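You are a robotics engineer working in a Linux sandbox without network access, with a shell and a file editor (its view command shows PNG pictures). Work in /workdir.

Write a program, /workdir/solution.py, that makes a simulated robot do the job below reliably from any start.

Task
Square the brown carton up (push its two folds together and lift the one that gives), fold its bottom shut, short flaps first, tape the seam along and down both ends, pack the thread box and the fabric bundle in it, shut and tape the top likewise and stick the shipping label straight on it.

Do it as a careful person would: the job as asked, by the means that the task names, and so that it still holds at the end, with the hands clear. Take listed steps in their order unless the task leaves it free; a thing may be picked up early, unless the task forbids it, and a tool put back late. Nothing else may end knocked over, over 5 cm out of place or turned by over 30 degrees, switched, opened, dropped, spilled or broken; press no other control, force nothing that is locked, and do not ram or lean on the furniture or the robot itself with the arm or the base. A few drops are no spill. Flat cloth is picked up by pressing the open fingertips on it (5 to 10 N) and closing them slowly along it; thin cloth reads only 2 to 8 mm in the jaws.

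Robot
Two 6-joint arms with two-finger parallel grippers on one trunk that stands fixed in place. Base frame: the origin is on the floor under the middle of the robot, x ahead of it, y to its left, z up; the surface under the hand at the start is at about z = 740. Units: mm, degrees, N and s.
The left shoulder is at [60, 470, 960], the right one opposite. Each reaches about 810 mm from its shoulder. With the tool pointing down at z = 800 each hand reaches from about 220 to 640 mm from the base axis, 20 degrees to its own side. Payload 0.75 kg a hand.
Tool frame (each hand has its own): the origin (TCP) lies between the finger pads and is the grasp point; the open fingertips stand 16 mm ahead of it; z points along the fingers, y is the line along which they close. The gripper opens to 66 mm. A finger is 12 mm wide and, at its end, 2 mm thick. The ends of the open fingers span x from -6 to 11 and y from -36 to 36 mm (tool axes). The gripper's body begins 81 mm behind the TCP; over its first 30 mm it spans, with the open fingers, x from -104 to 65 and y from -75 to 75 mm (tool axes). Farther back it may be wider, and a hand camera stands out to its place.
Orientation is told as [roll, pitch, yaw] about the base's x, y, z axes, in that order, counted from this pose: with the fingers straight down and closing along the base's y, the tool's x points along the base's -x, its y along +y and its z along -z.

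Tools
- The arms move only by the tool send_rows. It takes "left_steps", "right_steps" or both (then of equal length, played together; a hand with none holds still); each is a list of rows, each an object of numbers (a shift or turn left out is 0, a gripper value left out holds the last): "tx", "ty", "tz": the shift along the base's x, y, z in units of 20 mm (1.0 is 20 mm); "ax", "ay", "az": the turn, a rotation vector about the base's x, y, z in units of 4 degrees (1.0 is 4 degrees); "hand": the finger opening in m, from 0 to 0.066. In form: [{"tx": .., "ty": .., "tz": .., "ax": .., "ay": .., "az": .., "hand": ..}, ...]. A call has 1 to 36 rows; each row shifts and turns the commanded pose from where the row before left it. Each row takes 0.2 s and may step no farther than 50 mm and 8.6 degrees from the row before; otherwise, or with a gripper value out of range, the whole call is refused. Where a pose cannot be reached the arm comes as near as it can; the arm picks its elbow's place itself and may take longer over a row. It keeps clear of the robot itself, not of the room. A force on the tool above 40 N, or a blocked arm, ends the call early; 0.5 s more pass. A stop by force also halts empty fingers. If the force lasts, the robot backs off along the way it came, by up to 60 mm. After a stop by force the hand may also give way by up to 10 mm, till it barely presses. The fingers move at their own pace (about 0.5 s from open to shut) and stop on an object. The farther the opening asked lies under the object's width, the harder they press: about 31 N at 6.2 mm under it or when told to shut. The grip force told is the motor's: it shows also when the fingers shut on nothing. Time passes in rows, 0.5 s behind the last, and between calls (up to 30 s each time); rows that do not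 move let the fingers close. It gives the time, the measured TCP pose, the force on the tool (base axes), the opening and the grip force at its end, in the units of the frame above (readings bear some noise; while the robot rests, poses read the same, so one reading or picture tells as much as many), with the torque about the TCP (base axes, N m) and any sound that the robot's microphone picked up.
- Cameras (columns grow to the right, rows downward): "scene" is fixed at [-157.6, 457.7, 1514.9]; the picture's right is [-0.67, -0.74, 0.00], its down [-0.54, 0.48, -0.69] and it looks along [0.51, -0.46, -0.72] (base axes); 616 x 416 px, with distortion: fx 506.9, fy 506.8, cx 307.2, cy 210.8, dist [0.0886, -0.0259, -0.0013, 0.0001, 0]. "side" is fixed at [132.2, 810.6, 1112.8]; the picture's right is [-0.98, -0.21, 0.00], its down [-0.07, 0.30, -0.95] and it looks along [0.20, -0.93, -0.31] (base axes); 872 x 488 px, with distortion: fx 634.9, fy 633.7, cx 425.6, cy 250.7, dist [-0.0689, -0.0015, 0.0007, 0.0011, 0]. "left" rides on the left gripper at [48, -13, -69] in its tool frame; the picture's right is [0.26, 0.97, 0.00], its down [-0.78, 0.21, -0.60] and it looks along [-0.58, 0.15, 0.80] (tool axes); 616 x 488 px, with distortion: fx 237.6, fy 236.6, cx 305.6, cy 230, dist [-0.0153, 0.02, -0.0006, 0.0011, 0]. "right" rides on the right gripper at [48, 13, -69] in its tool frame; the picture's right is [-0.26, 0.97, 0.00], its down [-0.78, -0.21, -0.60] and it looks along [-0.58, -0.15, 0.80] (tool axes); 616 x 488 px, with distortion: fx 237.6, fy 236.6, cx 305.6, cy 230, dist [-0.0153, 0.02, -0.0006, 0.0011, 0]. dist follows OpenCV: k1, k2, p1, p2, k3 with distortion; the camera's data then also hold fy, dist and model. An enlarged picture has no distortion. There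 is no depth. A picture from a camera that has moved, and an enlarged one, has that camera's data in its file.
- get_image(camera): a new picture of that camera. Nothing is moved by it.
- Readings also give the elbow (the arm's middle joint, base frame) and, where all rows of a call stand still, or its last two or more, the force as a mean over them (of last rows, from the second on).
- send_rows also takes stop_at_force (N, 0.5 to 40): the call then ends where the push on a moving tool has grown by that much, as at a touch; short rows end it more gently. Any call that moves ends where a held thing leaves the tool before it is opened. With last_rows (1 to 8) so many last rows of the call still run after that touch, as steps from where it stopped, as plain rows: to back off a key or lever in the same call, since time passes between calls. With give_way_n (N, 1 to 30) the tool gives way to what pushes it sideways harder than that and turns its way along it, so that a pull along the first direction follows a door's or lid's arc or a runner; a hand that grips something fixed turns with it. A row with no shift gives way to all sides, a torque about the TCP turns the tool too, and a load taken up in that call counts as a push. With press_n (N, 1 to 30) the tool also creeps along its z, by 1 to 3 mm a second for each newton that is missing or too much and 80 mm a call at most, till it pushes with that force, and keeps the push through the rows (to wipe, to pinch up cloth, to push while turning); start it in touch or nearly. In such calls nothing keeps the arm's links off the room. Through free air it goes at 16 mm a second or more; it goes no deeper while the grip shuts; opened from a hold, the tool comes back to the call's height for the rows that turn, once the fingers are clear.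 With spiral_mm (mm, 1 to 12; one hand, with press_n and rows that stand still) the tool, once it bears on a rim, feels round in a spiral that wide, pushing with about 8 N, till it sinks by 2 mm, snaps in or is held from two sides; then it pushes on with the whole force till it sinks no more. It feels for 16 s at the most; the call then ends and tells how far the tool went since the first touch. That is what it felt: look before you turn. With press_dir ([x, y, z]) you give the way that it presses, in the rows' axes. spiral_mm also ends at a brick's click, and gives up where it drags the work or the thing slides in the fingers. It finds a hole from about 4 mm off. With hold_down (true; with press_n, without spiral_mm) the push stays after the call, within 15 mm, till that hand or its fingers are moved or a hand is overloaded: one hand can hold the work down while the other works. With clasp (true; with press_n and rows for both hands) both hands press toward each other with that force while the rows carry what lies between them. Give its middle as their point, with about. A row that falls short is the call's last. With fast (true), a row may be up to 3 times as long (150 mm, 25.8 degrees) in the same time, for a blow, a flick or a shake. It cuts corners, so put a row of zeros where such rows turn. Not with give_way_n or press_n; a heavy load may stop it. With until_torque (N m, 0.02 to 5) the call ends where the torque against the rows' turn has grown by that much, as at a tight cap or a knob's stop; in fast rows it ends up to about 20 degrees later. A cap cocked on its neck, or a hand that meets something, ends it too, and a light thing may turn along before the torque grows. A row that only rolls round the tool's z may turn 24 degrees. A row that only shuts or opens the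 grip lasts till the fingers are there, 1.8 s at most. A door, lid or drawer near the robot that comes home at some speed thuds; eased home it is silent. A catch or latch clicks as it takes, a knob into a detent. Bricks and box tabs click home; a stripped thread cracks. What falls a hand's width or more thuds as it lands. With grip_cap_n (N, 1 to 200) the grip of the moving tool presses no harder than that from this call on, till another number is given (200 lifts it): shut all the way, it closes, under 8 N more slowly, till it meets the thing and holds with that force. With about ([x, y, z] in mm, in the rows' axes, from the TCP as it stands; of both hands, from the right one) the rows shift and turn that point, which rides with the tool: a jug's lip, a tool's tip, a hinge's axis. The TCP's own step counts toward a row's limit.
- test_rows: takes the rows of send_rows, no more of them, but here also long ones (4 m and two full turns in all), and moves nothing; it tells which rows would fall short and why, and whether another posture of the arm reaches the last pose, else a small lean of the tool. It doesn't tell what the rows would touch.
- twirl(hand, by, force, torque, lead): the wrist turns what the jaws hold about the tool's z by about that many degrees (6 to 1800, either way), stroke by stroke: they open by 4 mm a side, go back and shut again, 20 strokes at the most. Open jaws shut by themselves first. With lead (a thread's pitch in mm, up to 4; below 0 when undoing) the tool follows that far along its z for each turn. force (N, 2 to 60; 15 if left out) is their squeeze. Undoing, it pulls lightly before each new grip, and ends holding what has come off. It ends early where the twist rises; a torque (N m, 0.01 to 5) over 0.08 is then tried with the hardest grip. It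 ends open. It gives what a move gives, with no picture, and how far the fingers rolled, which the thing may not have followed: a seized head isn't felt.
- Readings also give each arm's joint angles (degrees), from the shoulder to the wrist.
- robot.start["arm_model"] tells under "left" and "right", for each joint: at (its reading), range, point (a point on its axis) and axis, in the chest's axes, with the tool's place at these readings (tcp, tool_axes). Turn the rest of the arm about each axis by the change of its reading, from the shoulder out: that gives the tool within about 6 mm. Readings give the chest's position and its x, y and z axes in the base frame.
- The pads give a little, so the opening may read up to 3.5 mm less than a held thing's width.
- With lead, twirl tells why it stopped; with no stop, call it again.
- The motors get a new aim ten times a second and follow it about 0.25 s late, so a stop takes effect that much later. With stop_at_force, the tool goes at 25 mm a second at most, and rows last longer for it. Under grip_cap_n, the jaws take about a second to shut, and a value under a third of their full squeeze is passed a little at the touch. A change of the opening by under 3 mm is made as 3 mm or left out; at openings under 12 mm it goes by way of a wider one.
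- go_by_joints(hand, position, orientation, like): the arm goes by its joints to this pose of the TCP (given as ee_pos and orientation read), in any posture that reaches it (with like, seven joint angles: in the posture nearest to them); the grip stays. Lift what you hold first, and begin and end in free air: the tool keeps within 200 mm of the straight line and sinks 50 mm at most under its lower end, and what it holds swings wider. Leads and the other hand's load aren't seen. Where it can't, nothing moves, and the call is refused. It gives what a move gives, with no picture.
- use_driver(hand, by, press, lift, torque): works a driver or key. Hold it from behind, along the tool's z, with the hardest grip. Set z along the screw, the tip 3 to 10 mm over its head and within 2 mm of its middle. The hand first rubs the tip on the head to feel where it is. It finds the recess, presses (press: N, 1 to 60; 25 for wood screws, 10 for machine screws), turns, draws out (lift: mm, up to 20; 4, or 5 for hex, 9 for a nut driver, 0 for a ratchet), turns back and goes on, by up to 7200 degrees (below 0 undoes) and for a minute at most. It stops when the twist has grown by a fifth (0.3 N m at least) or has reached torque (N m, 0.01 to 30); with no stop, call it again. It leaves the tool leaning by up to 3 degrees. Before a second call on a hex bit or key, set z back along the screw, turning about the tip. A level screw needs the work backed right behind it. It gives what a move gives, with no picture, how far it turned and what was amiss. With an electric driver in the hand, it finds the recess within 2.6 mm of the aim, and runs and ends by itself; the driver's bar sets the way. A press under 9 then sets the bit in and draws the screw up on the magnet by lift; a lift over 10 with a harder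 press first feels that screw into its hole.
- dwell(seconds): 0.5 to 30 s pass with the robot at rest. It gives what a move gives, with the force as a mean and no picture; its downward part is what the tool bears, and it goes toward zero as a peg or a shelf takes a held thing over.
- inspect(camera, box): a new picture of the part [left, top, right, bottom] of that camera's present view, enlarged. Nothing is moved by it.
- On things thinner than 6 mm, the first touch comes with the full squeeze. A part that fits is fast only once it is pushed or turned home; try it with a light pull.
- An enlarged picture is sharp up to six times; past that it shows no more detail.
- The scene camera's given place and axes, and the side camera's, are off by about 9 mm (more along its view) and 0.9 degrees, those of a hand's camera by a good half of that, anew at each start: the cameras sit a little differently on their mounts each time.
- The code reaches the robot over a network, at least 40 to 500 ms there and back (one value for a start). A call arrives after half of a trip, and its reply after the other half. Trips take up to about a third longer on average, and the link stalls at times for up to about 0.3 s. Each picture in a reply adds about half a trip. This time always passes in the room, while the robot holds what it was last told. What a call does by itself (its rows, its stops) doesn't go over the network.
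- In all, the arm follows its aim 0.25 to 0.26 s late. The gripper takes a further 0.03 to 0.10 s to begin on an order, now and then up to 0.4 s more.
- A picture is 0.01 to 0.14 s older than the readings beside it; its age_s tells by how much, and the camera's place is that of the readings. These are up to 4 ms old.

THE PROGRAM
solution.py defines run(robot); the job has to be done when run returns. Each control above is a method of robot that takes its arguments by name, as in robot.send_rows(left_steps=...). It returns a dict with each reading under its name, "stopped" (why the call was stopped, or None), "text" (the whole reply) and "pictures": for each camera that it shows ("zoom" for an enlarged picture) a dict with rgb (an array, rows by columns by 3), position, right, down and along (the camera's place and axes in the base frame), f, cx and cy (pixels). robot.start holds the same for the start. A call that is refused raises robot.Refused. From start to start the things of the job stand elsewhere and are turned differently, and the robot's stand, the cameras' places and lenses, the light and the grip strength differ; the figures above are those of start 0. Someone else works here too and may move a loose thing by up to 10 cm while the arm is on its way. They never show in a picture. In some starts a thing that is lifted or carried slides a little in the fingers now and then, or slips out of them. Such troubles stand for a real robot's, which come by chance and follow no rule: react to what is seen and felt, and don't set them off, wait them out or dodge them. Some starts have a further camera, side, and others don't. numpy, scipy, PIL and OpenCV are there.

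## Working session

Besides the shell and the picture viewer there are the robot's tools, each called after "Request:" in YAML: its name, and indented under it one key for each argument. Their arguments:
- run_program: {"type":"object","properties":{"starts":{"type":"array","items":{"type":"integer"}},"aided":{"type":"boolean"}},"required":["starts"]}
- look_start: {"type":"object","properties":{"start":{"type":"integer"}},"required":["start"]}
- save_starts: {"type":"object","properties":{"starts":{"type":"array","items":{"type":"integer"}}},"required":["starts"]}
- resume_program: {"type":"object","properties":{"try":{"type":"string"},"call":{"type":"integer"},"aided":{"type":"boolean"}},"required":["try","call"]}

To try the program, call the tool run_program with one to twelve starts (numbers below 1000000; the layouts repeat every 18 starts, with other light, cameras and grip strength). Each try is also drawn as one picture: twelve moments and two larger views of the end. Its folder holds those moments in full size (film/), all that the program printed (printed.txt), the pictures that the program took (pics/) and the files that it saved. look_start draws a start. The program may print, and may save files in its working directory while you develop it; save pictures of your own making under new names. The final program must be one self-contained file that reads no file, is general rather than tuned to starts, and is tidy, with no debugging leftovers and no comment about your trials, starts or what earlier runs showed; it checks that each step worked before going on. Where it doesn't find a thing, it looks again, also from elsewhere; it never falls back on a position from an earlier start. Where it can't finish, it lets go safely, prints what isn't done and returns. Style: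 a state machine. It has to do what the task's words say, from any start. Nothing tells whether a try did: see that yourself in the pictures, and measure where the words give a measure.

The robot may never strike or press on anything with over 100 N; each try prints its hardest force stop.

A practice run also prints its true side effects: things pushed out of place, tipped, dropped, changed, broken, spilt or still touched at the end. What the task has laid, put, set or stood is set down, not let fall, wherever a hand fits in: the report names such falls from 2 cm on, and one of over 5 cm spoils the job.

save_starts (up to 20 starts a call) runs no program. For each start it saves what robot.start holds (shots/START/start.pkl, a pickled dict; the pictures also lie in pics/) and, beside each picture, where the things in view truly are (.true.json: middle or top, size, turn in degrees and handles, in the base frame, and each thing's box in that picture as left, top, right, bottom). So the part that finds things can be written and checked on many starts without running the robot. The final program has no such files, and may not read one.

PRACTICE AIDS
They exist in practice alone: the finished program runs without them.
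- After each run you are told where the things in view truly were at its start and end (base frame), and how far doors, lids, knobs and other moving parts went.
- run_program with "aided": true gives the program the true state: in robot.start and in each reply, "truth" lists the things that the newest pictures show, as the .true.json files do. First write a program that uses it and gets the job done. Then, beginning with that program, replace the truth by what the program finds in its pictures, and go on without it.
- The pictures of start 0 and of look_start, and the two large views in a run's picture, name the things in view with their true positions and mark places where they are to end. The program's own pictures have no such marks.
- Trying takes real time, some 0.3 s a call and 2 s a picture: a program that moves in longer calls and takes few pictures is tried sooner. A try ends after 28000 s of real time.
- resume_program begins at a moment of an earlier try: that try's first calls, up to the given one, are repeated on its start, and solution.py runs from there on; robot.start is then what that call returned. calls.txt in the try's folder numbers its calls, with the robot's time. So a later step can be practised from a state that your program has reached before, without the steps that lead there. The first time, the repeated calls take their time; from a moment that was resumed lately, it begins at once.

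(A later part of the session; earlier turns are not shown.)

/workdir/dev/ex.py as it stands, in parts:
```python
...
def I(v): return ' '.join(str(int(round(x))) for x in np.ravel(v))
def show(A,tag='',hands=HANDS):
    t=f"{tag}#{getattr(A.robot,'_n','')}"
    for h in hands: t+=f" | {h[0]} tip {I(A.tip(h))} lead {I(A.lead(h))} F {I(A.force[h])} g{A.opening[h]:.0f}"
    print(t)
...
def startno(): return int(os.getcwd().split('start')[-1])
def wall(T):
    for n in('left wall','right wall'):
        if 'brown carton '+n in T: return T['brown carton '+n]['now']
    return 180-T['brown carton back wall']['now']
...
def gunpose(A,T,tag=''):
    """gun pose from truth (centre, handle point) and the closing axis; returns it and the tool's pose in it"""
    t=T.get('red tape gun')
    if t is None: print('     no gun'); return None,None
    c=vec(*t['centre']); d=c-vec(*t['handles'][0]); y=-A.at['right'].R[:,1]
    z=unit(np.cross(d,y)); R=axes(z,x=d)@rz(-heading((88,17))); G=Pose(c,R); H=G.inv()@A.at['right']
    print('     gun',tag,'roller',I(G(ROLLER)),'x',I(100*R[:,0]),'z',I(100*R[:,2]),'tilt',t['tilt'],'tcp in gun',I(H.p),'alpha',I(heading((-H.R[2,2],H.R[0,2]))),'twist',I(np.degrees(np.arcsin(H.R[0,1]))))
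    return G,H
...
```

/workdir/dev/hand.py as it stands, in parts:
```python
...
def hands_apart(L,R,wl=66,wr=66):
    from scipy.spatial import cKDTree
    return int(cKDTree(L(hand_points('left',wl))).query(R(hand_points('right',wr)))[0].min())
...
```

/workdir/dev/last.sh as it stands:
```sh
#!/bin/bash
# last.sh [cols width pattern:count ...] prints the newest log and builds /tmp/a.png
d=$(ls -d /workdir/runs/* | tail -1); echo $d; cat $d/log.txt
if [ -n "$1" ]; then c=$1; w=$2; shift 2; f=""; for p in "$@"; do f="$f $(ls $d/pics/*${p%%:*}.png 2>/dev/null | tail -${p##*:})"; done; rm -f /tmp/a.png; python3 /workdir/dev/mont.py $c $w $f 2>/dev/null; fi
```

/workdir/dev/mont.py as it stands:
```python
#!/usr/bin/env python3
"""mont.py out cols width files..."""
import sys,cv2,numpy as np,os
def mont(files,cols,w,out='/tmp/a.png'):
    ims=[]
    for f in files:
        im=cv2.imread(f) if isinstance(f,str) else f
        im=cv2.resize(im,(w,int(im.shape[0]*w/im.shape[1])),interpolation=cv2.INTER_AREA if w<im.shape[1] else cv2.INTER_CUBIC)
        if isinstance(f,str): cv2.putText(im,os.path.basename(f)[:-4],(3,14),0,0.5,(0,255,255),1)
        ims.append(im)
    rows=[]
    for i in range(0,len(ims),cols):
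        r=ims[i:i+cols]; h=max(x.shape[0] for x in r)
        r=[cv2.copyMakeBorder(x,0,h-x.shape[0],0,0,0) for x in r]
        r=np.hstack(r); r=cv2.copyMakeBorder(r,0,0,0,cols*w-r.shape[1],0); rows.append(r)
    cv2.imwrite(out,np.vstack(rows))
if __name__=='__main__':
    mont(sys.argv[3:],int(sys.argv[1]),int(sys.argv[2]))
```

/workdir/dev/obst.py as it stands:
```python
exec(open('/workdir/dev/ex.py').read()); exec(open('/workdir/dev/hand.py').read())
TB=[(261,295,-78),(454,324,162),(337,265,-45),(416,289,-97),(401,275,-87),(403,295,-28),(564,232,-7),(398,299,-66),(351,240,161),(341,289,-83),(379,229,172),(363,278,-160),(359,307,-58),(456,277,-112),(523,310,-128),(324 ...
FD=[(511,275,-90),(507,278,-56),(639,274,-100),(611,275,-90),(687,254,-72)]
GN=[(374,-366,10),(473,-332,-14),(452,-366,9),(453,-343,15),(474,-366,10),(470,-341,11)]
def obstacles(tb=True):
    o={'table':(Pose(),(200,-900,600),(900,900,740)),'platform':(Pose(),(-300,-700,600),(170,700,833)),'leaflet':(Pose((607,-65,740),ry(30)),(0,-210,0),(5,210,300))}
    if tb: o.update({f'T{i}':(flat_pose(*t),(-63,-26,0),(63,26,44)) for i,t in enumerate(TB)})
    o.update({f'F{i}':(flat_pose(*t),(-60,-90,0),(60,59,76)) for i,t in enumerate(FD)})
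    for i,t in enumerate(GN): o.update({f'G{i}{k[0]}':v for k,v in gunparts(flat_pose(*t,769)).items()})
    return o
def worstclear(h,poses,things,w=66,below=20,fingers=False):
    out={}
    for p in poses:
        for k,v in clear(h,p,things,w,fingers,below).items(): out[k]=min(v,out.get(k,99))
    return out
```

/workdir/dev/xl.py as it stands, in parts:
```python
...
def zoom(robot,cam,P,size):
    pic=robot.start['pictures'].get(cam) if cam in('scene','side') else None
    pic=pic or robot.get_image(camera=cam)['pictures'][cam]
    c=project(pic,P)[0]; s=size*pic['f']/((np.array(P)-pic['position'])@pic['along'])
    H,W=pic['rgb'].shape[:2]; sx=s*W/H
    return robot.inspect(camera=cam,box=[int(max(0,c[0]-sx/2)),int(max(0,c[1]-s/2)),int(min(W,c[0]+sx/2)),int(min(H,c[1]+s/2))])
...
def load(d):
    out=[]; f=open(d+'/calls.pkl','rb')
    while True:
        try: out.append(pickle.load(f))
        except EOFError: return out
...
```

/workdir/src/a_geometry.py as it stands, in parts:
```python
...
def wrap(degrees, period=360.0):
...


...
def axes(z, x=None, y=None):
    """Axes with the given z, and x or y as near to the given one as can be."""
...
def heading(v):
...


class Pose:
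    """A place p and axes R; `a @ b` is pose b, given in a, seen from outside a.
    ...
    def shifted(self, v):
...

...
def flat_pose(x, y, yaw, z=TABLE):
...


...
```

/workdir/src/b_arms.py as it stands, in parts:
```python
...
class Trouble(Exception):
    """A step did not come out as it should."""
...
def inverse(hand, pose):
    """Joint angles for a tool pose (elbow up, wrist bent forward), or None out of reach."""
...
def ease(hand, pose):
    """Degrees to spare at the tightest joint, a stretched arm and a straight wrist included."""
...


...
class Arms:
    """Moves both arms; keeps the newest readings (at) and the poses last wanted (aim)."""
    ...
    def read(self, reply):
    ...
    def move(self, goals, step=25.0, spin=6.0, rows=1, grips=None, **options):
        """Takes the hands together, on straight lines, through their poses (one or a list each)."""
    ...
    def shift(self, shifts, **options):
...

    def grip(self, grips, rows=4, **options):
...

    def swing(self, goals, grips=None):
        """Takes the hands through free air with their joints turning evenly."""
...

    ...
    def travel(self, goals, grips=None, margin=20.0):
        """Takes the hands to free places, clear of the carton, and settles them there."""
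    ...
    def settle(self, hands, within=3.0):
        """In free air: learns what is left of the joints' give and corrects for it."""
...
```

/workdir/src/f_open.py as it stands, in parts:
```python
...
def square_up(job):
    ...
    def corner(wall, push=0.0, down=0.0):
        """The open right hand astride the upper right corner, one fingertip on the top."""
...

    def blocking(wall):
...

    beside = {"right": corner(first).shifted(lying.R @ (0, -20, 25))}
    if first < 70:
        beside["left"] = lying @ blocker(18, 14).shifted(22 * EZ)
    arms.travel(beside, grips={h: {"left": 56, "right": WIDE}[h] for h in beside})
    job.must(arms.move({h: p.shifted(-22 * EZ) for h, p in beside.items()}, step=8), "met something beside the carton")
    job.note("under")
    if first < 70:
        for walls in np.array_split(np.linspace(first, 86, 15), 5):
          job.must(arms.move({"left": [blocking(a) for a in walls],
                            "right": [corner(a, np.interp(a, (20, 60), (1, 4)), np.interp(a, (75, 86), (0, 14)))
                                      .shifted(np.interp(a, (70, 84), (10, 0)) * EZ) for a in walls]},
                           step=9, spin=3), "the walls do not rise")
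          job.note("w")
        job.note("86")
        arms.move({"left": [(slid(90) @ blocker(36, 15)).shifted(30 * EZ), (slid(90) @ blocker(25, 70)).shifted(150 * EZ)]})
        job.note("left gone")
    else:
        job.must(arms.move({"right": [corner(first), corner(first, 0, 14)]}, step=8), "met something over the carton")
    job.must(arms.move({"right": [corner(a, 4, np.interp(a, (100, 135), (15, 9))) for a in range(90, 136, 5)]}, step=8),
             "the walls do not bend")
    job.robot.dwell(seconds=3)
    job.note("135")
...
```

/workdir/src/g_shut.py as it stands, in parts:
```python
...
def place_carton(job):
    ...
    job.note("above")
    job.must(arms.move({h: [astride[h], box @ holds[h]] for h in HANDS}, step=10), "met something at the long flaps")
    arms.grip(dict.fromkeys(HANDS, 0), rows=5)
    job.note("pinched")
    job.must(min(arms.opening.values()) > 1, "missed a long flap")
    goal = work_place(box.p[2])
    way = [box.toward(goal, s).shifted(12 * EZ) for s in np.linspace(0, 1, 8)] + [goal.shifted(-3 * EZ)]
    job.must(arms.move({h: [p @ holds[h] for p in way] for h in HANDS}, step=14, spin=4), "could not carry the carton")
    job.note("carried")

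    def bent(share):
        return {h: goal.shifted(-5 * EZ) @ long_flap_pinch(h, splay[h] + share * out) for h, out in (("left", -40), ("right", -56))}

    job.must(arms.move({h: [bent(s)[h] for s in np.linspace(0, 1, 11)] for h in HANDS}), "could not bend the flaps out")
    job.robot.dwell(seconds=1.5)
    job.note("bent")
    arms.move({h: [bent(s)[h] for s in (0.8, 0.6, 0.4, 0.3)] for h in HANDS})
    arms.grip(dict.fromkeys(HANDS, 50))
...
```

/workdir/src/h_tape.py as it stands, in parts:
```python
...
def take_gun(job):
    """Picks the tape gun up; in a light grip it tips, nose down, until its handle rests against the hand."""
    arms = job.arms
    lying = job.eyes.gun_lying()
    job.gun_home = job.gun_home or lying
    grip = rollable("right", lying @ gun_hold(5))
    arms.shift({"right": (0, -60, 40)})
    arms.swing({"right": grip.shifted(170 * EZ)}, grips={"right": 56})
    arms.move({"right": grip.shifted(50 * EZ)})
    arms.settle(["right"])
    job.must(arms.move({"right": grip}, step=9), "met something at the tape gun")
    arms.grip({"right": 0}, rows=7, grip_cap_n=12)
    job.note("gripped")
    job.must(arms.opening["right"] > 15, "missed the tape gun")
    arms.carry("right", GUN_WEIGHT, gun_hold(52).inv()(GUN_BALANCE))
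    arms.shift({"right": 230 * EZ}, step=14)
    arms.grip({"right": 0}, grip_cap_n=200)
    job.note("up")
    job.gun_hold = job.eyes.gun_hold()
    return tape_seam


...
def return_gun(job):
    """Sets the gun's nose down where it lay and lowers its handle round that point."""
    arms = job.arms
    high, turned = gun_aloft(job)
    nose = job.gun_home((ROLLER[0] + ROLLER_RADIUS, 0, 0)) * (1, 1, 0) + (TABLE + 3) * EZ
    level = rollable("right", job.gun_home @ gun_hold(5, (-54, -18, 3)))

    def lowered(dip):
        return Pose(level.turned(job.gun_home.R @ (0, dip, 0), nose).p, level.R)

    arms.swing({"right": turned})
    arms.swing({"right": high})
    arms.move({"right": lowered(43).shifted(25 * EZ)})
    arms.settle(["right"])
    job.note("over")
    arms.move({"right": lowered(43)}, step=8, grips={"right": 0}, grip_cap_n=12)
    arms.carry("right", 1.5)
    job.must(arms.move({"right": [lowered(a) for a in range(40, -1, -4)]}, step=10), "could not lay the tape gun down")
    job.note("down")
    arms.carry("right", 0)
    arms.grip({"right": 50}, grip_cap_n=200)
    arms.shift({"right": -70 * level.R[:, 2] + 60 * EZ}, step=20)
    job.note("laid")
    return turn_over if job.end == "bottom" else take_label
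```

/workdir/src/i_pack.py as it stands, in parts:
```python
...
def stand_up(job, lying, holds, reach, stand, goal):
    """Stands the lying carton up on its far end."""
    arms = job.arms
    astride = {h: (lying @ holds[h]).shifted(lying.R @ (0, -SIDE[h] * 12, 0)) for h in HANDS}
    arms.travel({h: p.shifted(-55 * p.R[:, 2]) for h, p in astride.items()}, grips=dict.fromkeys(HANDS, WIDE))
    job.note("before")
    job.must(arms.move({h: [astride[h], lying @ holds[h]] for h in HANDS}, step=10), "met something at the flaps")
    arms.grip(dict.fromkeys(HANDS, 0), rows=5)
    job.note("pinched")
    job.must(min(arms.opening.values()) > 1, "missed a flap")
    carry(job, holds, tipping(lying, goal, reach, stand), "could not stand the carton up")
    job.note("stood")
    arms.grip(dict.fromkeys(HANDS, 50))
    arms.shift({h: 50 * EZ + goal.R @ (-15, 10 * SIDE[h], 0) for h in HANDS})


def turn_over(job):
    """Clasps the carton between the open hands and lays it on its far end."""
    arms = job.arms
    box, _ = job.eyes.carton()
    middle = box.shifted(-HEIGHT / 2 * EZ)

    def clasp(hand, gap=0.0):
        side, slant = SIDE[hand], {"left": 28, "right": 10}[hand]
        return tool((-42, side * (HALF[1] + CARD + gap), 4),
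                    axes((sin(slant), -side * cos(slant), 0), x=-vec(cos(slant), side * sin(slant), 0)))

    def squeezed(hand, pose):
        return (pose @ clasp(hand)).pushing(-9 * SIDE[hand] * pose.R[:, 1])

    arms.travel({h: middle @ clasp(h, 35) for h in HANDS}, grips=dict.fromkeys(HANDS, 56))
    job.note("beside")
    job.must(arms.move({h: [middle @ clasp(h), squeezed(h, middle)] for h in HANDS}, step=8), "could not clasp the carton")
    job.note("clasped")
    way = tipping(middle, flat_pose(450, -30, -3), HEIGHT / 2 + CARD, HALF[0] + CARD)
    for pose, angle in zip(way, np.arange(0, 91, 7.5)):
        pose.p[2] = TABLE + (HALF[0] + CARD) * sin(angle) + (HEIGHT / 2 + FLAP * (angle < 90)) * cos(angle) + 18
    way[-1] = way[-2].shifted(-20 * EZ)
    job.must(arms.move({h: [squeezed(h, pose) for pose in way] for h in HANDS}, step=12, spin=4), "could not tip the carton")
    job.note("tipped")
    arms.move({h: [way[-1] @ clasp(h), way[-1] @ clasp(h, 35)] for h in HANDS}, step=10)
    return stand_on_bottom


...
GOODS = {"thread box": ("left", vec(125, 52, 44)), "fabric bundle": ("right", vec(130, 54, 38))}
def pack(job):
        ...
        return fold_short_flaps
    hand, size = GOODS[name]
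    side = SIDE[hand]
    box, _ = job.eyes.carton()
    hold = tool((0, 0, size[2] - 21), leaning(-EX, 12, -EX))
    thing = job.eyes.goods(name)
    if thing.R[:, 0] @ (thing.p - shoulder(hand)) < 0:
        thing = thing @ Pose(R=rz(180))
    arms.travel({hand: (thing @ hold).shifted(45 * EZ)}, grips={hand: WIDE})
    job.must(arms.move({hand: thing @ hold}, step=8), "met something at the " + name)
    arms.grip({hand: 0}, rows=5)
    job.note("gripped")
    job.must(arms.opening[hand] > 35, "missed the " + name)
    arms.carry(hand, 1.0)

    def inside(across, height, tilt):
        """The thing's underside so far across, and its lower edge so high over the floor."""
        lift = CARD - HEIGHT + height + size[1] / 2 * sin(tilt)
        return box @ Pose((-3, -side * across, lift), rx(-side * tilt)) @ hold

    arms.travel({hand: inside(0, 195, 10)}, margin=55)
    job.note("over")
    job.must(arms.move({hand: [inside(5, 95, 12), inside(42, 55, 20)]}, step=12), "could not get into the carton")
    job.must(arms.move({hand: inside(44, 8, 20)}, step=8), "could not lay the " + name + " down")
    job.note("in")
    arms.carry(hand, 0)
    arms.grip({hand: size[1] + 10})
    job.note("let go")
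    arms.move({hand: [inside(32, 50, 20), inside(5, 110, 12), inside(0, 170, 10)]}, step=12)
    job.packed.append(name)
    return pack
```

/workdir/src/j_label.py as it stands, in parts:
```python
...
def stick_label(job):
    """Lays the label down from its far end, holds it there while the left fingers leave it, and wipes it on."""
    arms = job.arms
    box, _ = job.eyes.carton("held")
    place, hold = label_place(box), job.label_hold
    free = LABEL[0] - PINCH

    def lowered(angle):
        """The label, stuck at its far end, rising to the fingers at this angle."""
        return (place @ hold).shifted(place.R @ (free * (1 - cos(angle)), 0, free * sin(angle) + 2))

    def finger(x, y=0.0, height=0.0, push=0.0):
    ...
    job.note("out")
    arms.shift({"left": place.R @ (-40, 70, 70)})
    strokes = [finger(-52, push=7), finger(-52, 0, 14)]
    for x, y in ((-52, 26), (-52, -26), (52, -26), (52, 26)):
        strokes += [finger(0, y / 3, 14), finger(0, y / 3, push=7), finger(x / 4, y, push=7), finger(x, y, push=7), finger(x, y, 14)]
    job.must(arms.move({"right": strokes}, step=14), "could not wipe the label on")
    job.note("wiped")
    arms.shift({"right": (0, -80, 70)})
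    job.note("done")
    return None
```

```bash
cd /workdir; dev/last.sh 2 700 zoom:2
```

```text
/workdir/runs/071_start15
aim restored 0.2
== square_up # 0 t 51
   T tube 426 13 742 yaw 3 tilt 0 wall 25
under#7 | l tip 420 141 740 lead -1 -1 -2 F 1 0 4 g56 | r tip 440 -208 804 lead 0 -1 -1 F 2 1 4 g66
w#8 | l tip 422 115 740 lead -1 -1 -2 F -10 11 5 g56 | r tip 439 -189 829 lead -1 -1 0 F 4 -1 -7 g66
   T  428 -1 742 yaw 3 tilt 0 wall 38
w#11 | l tip 423 92 741 lead -1 1 -3 F -10 13 5 g56 | r tip 437 -188 854 lead 1 -2 1 F 1 -2 -7 g66
   T  429 -24 742 yaw 3 tilt 0 wall 51
w#14 | l tip 423 63 740 lead 0 2 -2 F -10 13 4 g56 | r tip 437 -187 874 lead 2 -4 1 F 2 -2 -7 g66
   T  429 -54 742 yaw 3 tilt 0 wall 65
w#17 | l tip 425 31 740 lead 0 3 -2 F 3 0 5 g56 | r tip 436 -187 887 lead 2 -5 0 F 1 -2 -5 g66
   T  427 -86 743 yaw 5 tilt 1 wall 79
w#20 | l tip 423 27 740 lead 2 5 -4 F 10 -8 -9 g56 | r tip 436 -164 887 lead 2 -2 -2 F -8 -9 16 g66
   T  427 -86 742 yaw 5 tilt 0 wall 90
86#22 | l tip 423 27 740 lead 2 5 -4 F 10 -8 -9 g56 | r tip 436 -164 887 lead 2 -2 -2 F -8 -9 16 g66
left gone#25 | l tip 421 103 889 lead 0 0 -1 F -1 0 -7 g56 | r tip 436 -162 887 lead 2 -3 -2 F -6 -7 15 g66
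   T  427 -86 742 yaw 5 tilt 0 wall 91
135#29 | l tip 423 102 892 lead -1 0 -4 F 1 -2 -5 g56 | r tip 431 -70 843 lead 2 -3 -2 F -8 -10 14 g66
   T  432 -75 742 yaw 5 tilt 0 wall 135
== square_up # 33 t 99
   T tube 430 -78 742 yaw 5 tilt 0 wall 90
== stand_tube # 37 t 106
   T tube 430 -78 742 yaw 5 tilt 0 wall 90
before#42 | l tip 286 34 878 lead 0 0 -1 F 0 -2 4 g66 | r tip 307 -213 876 lead 0 1 1 F 2 2 6 g66
pinched#44 | l tip 331 32 852 lead 0 2 -3 F 1 -10 0 g2 | r tip 351 -206 850 lead 0 0 0 F 2 7 -1 g2
stood#45 | l tip 420 128 956 lead -4 -7 -3 F 5 4 9 g4 | r tip 424 -125 972 lead -7 5 -19 F 11 1 23 g2
```

```bash
cd /workdir
python3 - <<'E'
p='src/f_open.py'; s=open(p).read()
a=s.index("        for walls in np.array_split"); b=s.index('        job.note("86")')
s=s[:a]+'''        walls = np.linspace(first, 86, 15)
        way = [corner(a, np.interp(a, (20, 60), (1, 4)), np.interp(a, (75, 86), (0, 14))).shifted(np.interp(a, (70, 84), (10, 0)) * EZ)
               for a in walls]
        job.must(arms.move({"left": [blocking(a) for a in walls], "right": way}, step=12, spin=4), "the walls do not rise")
'''+s[b:]
open(p,'w').write(s)
p='src/h_tape.py'; s=open(p).read()
s=s.replace('''    lying = job.eyes.gun_lying()
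''','''    job.box, _ = job.eyes.carton(["right"])
    lying = job.eyes.gun_lying()
''').replace('''    arms.shift({"right": (0, -60, 40)})
    arms.swing({"right": grip.shifted(170 * EZ)}, grips={"right": 56})
    arms.move({"right": grip.shifted(50 * EZ)})
    arms.settle(["right"])
''','''    arms.travel({"right": grip.shifted(70 * EZ)}, grips={"right": 56})
    job.note("pregrasp")
''').replace('''    box, _ = job.eyes.carton()
    end =''','''    box = job.box
    end =''')
open(p,'w').write(s)
p='src/i_pack.py'; s=open(p).read()
s=s.replace('''(thing @ hold).shifted(45 * EZ)}, grips={hand: WIDE})
''','''(thing @ hold).shifted(70 * EZ)}, grips={hand: WIDE})
    job.note("pregrasp")
''').replace('''    job.note("over")
    job.must(arms.move({hand: [inside(5''','''    job.note("carried")
    job.must(arms.move({hand: [inside(5''')
open(p,'w').write(s)
p='src/j_label.py'; s=open(p).read()
s=s.replace('job.eyes.carton("held")','job.eyes.carton(["right"])').replace('''    job.note("done")
''','''    job.eyes.carton()
''').replace('job.note("before")','job.note("pregrasp")').replace('job.note("over")','job.note("label over")').replace('job.note("laid")','job.note("label laid")')
open(p,'w').write(s)
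E
cat > src/d_view.py <<'E'
def vantage(target, azimuth, elevation, distance):
    """The tool pose from which a hand's camera sees the target just over the fingertips."""
    back = rz(azimuth) @ (cos(elevation), 0, sin(elevation))
    R = axes(-back, x=rz(azimuth) @ (sin(elevation), 0, -cos(elevation)) * (1 if elevation < 75 else 1)) @ ry(17)
    return Pose(target + distance * back - R @ (48, 0, -69), R)
E
cat > dev/te.py <<'E'
"""truth-based eyes + dev runner"""
class TruthEyes:
    def __init__(s,robot,arms): s.robot,s.arms=robot,arms; s.cams=('scene','side') if 'side' in robot.start.get('pictures',{'side':0}) or robot.start['t']>1 else ('scene',); s.last={}
    def T(s,cams=None):
        T={}
        for c in cams or s.cams:
            try:
                for t in s.robot.get_image(camera=c).get('truth',[]): T[t['name']]=t
            except s.robot.Refused: s.cams=('scene',)
        s.last=T; return T
    def snap(s,tag,hands=HANDS):
        T={}; P={}
        for h in hands:
            o=s.robot.get_image(camera=h); P[h]=o['pictures'][h]
            for t in o.get('truth',[]): T[t['name']]=t
        if len(T)<30:
            for t in s.robot.get_image(camera='scene').get('truth',[]): T.setdefault(t['name'],t)
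        with open('looks.pkl','ab') as f: pickle.dump(dict(tag=tag,state=s.state,end=s.job.end,n=s.robot._n,pics=P,at={h:(p.p,p.R) for h,p in s.arms.at.items()},opening=dict(s.arms.opening),truth=T),f)
        s.last=T; return T
    def park(s,c,hands=HANDS,dist=400):
        s.arms.travel({h:vantage(c,130*SIDE[h],50,dist) for h in hands},grips=dict.fromkeys(hands,WIDE))
    def lying_box(s):
        B=tube(s.T()); z=B.R[:,2]*np.sign(B.R[0,2])
        s.arms.obstacle=(flat_pose(*B.p[:2],heading(z)),vec(127,80,217)); s.park(B.p+(-25,0,0)); s.snap('lying_box'); print('   T lying',I(B.p),I(100*B.R[:,2]))
        return flat_pose(*B.p[:2],heading(z),B.p[2])
    def survey(s,h):
        c={'left':vec(480,280,760),'right':vec(490,-410,760)}[h]
        s.arms.travel({h:vantage(c,{'left':160,'right':-175}[h],62,400)},grips={h:WIDE}); return s.snap('survey',[h])
    def label(s):
        if s.state in('place_flat',) and hasattr(s,'_label'): t=s._label
        else:
            t=s._label=s.survey('left').get('shipping label') or s.thing('shipping label')
            if s.state=='place_flat': s.survey('right')
        return flat_pose(*t['centre'][:2],t['yaw']+90,t['centre'][2])
    def goods(s,name):
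        t=s.survey(GOODS[name][0]).get(name) or s.thing(name); print('   T',name,t['centre'],t['yaw']); return flat_pose(*t['centre'][:2],t['yaw'])
    def parse(s,T,tag):
        B=tube(T); end='top' if B.R[2,2]>0 else 'bottom'
        yaw=wrap(B.yaw+45,180)-45
        H=Pose(B.p+(0,0,50.5),rz(yaw)); ang={}
        for n,t in T.items():
            if n.endswith(end+' flap'):
                q=H.inv()(t['pivot']); ang[('left' if q[1]>0 else 'right') if abs(q[1])>40 else ('far' if q[0]>0 else 'near')]=t['now']
        if tag is not None: print('   T',tag,I(H.p),'yaw',I(yaw),'tilt',I(np.degrees(np.arccos(abs(B.R[2,2])))),' '.join(f'{k}={v:.0f}' for k,v in sorted(ang.items())),'wall',I(wall(T)))
        for k in FLAPS: ang.setdefault(k,90. if ang and min(ang.values())>85 else 0.)
        return H,ang
    def carton(s,hands=HANDS):
        T=s.T()
        try: H,ang=s.parse(T,None)
        except Exception: H,ang=s.box
        op=min(ang.values())<80; out=max(0,-min(ang['left'],ang['right']))
        s.arms.obstacle=(flat_pose(*H.p[:2],H.yaw),vec(110,80+76*sin(out),H.p[2]-TABLE+(76 if op else 4)))
        s.park(H.p-(0,0,20 if op else 45),hands); T.update(s.snap('carton',hands))
        try: s.box=s.parse(T,'carton')
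        except Exception: print('   no carton truth')
        return s.box
    def tube(s,tag='tube'):
        def get(T):
            if 'brown carton' in T: t=T['brown carton']; return flat_pose(*t['centre'][:2],t['yaw']+90),wall(T)
            a,b=[vec(*T['brown carton front %s flap'%e]['centre']) for e in('bottom','top')]; return flat_pose(*((a+b)/2)[:2],heading(b-a)),wall(T)
        T=s.T(); L,w=get(T)
        if tag=='tube':
            lo=-107-150*cos(min(w,90)); s.arms.obstacle=(L@Pose((0,(107+lo)/2,0)),vec(127,(107-lo)/2,7+150*sin(w))); s.park(L((0,-75*cos(w),70*sin(w))),dist=420); T.update(s.snap('tube')); L,w=get(T)
        print('   T',tag,I(L.p[:2]),'yaw',I(L.yaw),'wall',I(w)); return L,w
    def thing(s,name):
        for c in s.cams+('right','left'):
            T=s.T((c,))
            if name in T: return T[name]
        import json
        for f in glob.glob(f'/workdir/shots/{startno()%18}/pics/*.true.json'):
            for t in json.load(open(f))['things']:
                if t['name']==name: print('   (layout value for',name+')'); return t
    def gun_lying(s):
        t=s.survey('right').get('red tape gun') or s.thing('red tape gun'); print('   T gun',t['centre'],t['yaw']); return flat_pose(*t['centre'][:2],t['yaw'],769)
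    def gun_hold(s):
        G,H=gunpose(s.arms,s.snap('gun_hold',['right'])); return gun_hold(heading((-H.R[2,2],H.R[0,2])),(H.p[0],-18,H.p[2]))
class DevJob:
    def __init__(s,robot,**kw):
        s.robot=robot; s.arms=Arms(robot); s.eyes=TruthEyes(robot,s.arms); s.eyes.job=s; s.end='bottom'; s.look=(); s.packed=[]; s.gun_home=None; s.shots=(); s.snaps=(); s.__dict__.update(kw)
    def must(s,ok,what):
        if not ok: raise Trouble(what)
    def note(s,tag):
        show(s.arms,tag)
        if tag in s.snaps: s.eyes.snap(tag)
        if tag in s.look:
            try: s.eyes.tube('') if s.lying else s.eyes.parse(s.eyes.T(),'')
            except Exception as e: print('   no carton',e)
        if tag in s.shots: zoom(s.robot,'scene',(410,-40,880),400)
def go(robot,first,until,**kw):
    log(); robot=Rec(robot); job=DevJob(robot,**kw); st=globals()[first]; seen={}
    try:
        while st and st.__name__!=until:
            n=job.eyes.state=st.__name__; seen[n]=seen.get(n,0)+1; job.lying=n in('place_flat','snap_open','square_up','stand_tube')
            if seen[n]>4: break
            print('==',n,'#',robot._n,'t',I(job.arms.reply['t'])); st=st(job)
    except Trouble as t: show(job.arms,'TROUBLE '+str(t)); zoom(robot,'scene',(410,-40,880),450); job.eyes.snap('trouble')
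    except Exception: import traceback; print(traceback.format_exc()[-600:])
    return job
E
cat > /tmp/q.py <<'E'
exec(open('/workdir/dev/obst.py').read())
for c,d in(((410,-40,897),400),((385,0,897),400),((345,0,897),400),((410,-40,800),400),((430,-55,740),420),((372,-80,810),420),((485,-80,740),420),((404,20,740),420)):
    P={h:vantage(vec(*c),130*SIDE[h],50,d) for h in HANDS}
    print(c,[(I(P[h].p),I(ease(h,P[h])),I(inverse(h,P[h]))) for h in HANDS],hands_apart(P['left'],P['right']))
for h,c,az in(('left',vec(480,280,760),160),('right',vec(490,-410,760),-175)):
    p=vantage(c,az,62,400); print(I(p.p),I(ease(h,p)),I(inverse(h,p)),p.R)
E
python3 /tmp/q.py
```

```text
(410, -40, 897) [('290 102 1159', '42', '60 2 72 -4 84 9'), ('290 -182 1159', '44', '52 -11 86 -1 82 2')] 158
(385, 0, 897) [('265 142 1159', '44', '60 -8 83 -4 82 10'), ('265 -142 1159', '44', '60 -8 83 -4 82 10')] 158
(345, 0, 897) [('225 142 1159', '43', '67 -11 86 -7 83 16'), ('225 -142 1159', '43', '67 -11 86 -7 83 16')] 158
(410, -40, 800) [('290 102 1062', '56', '60 -1 93 -4 64 11'), ('290 -182 1062', '55', '52 -13 107 -1 63 2')] 158
(430, -55, 740) [('302 97 1017', '48', '58 2 98 -4 56 10'), ('302 -207 1017', '47', '47 -14 116 2 55 -4')] 178
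(372, -80, 810) [('244 72 1087', '56', '68 1 87 -8 70 20'), ('244 -232 1087', '56', '53 -26 113 -1 70 3')] 178
(485, -80, 740) [('357 72 1017', '51', '54 12 86 -2 59 4'), ('357 -232 1017', '47', '36 -9 112 7 55 -17')] 178
(404, 20, 740) [('276 172 1017', '47', '55 -12 114 -2 55 6'), ('276 -132 1017', '47', '59 -6 108 -4 55 11')] 178
360 324 1055 50 27 -12 105 -1 76 7 [[-0.9  0.3  0.2]
 [ 0.3  0.9 -0.1]
 [-0.2  0.  -1. ]]
363 -421 1055 50 10 -17 110 -1 76 5 [[-1.  -0.1  0.2]
 [-0.1  1.   0. ]
 [-0.2  0.  -1. ]]
```

```bash
cd /workdir; sed -i 's/ \* (1 if elevation < 75 else 1)//' src/d_view.py; cat > solution.py <<'E'
exec(open('/workdir/dev/ex.py').read())
def run(robot):
    go(robot,'place_flat',None,snaps=('pregrasp','label over','label laid','drawn','laid'))
E
python3 -c "exec(open('/workdir/solution.py').read())"
```

```text
(no output)
```

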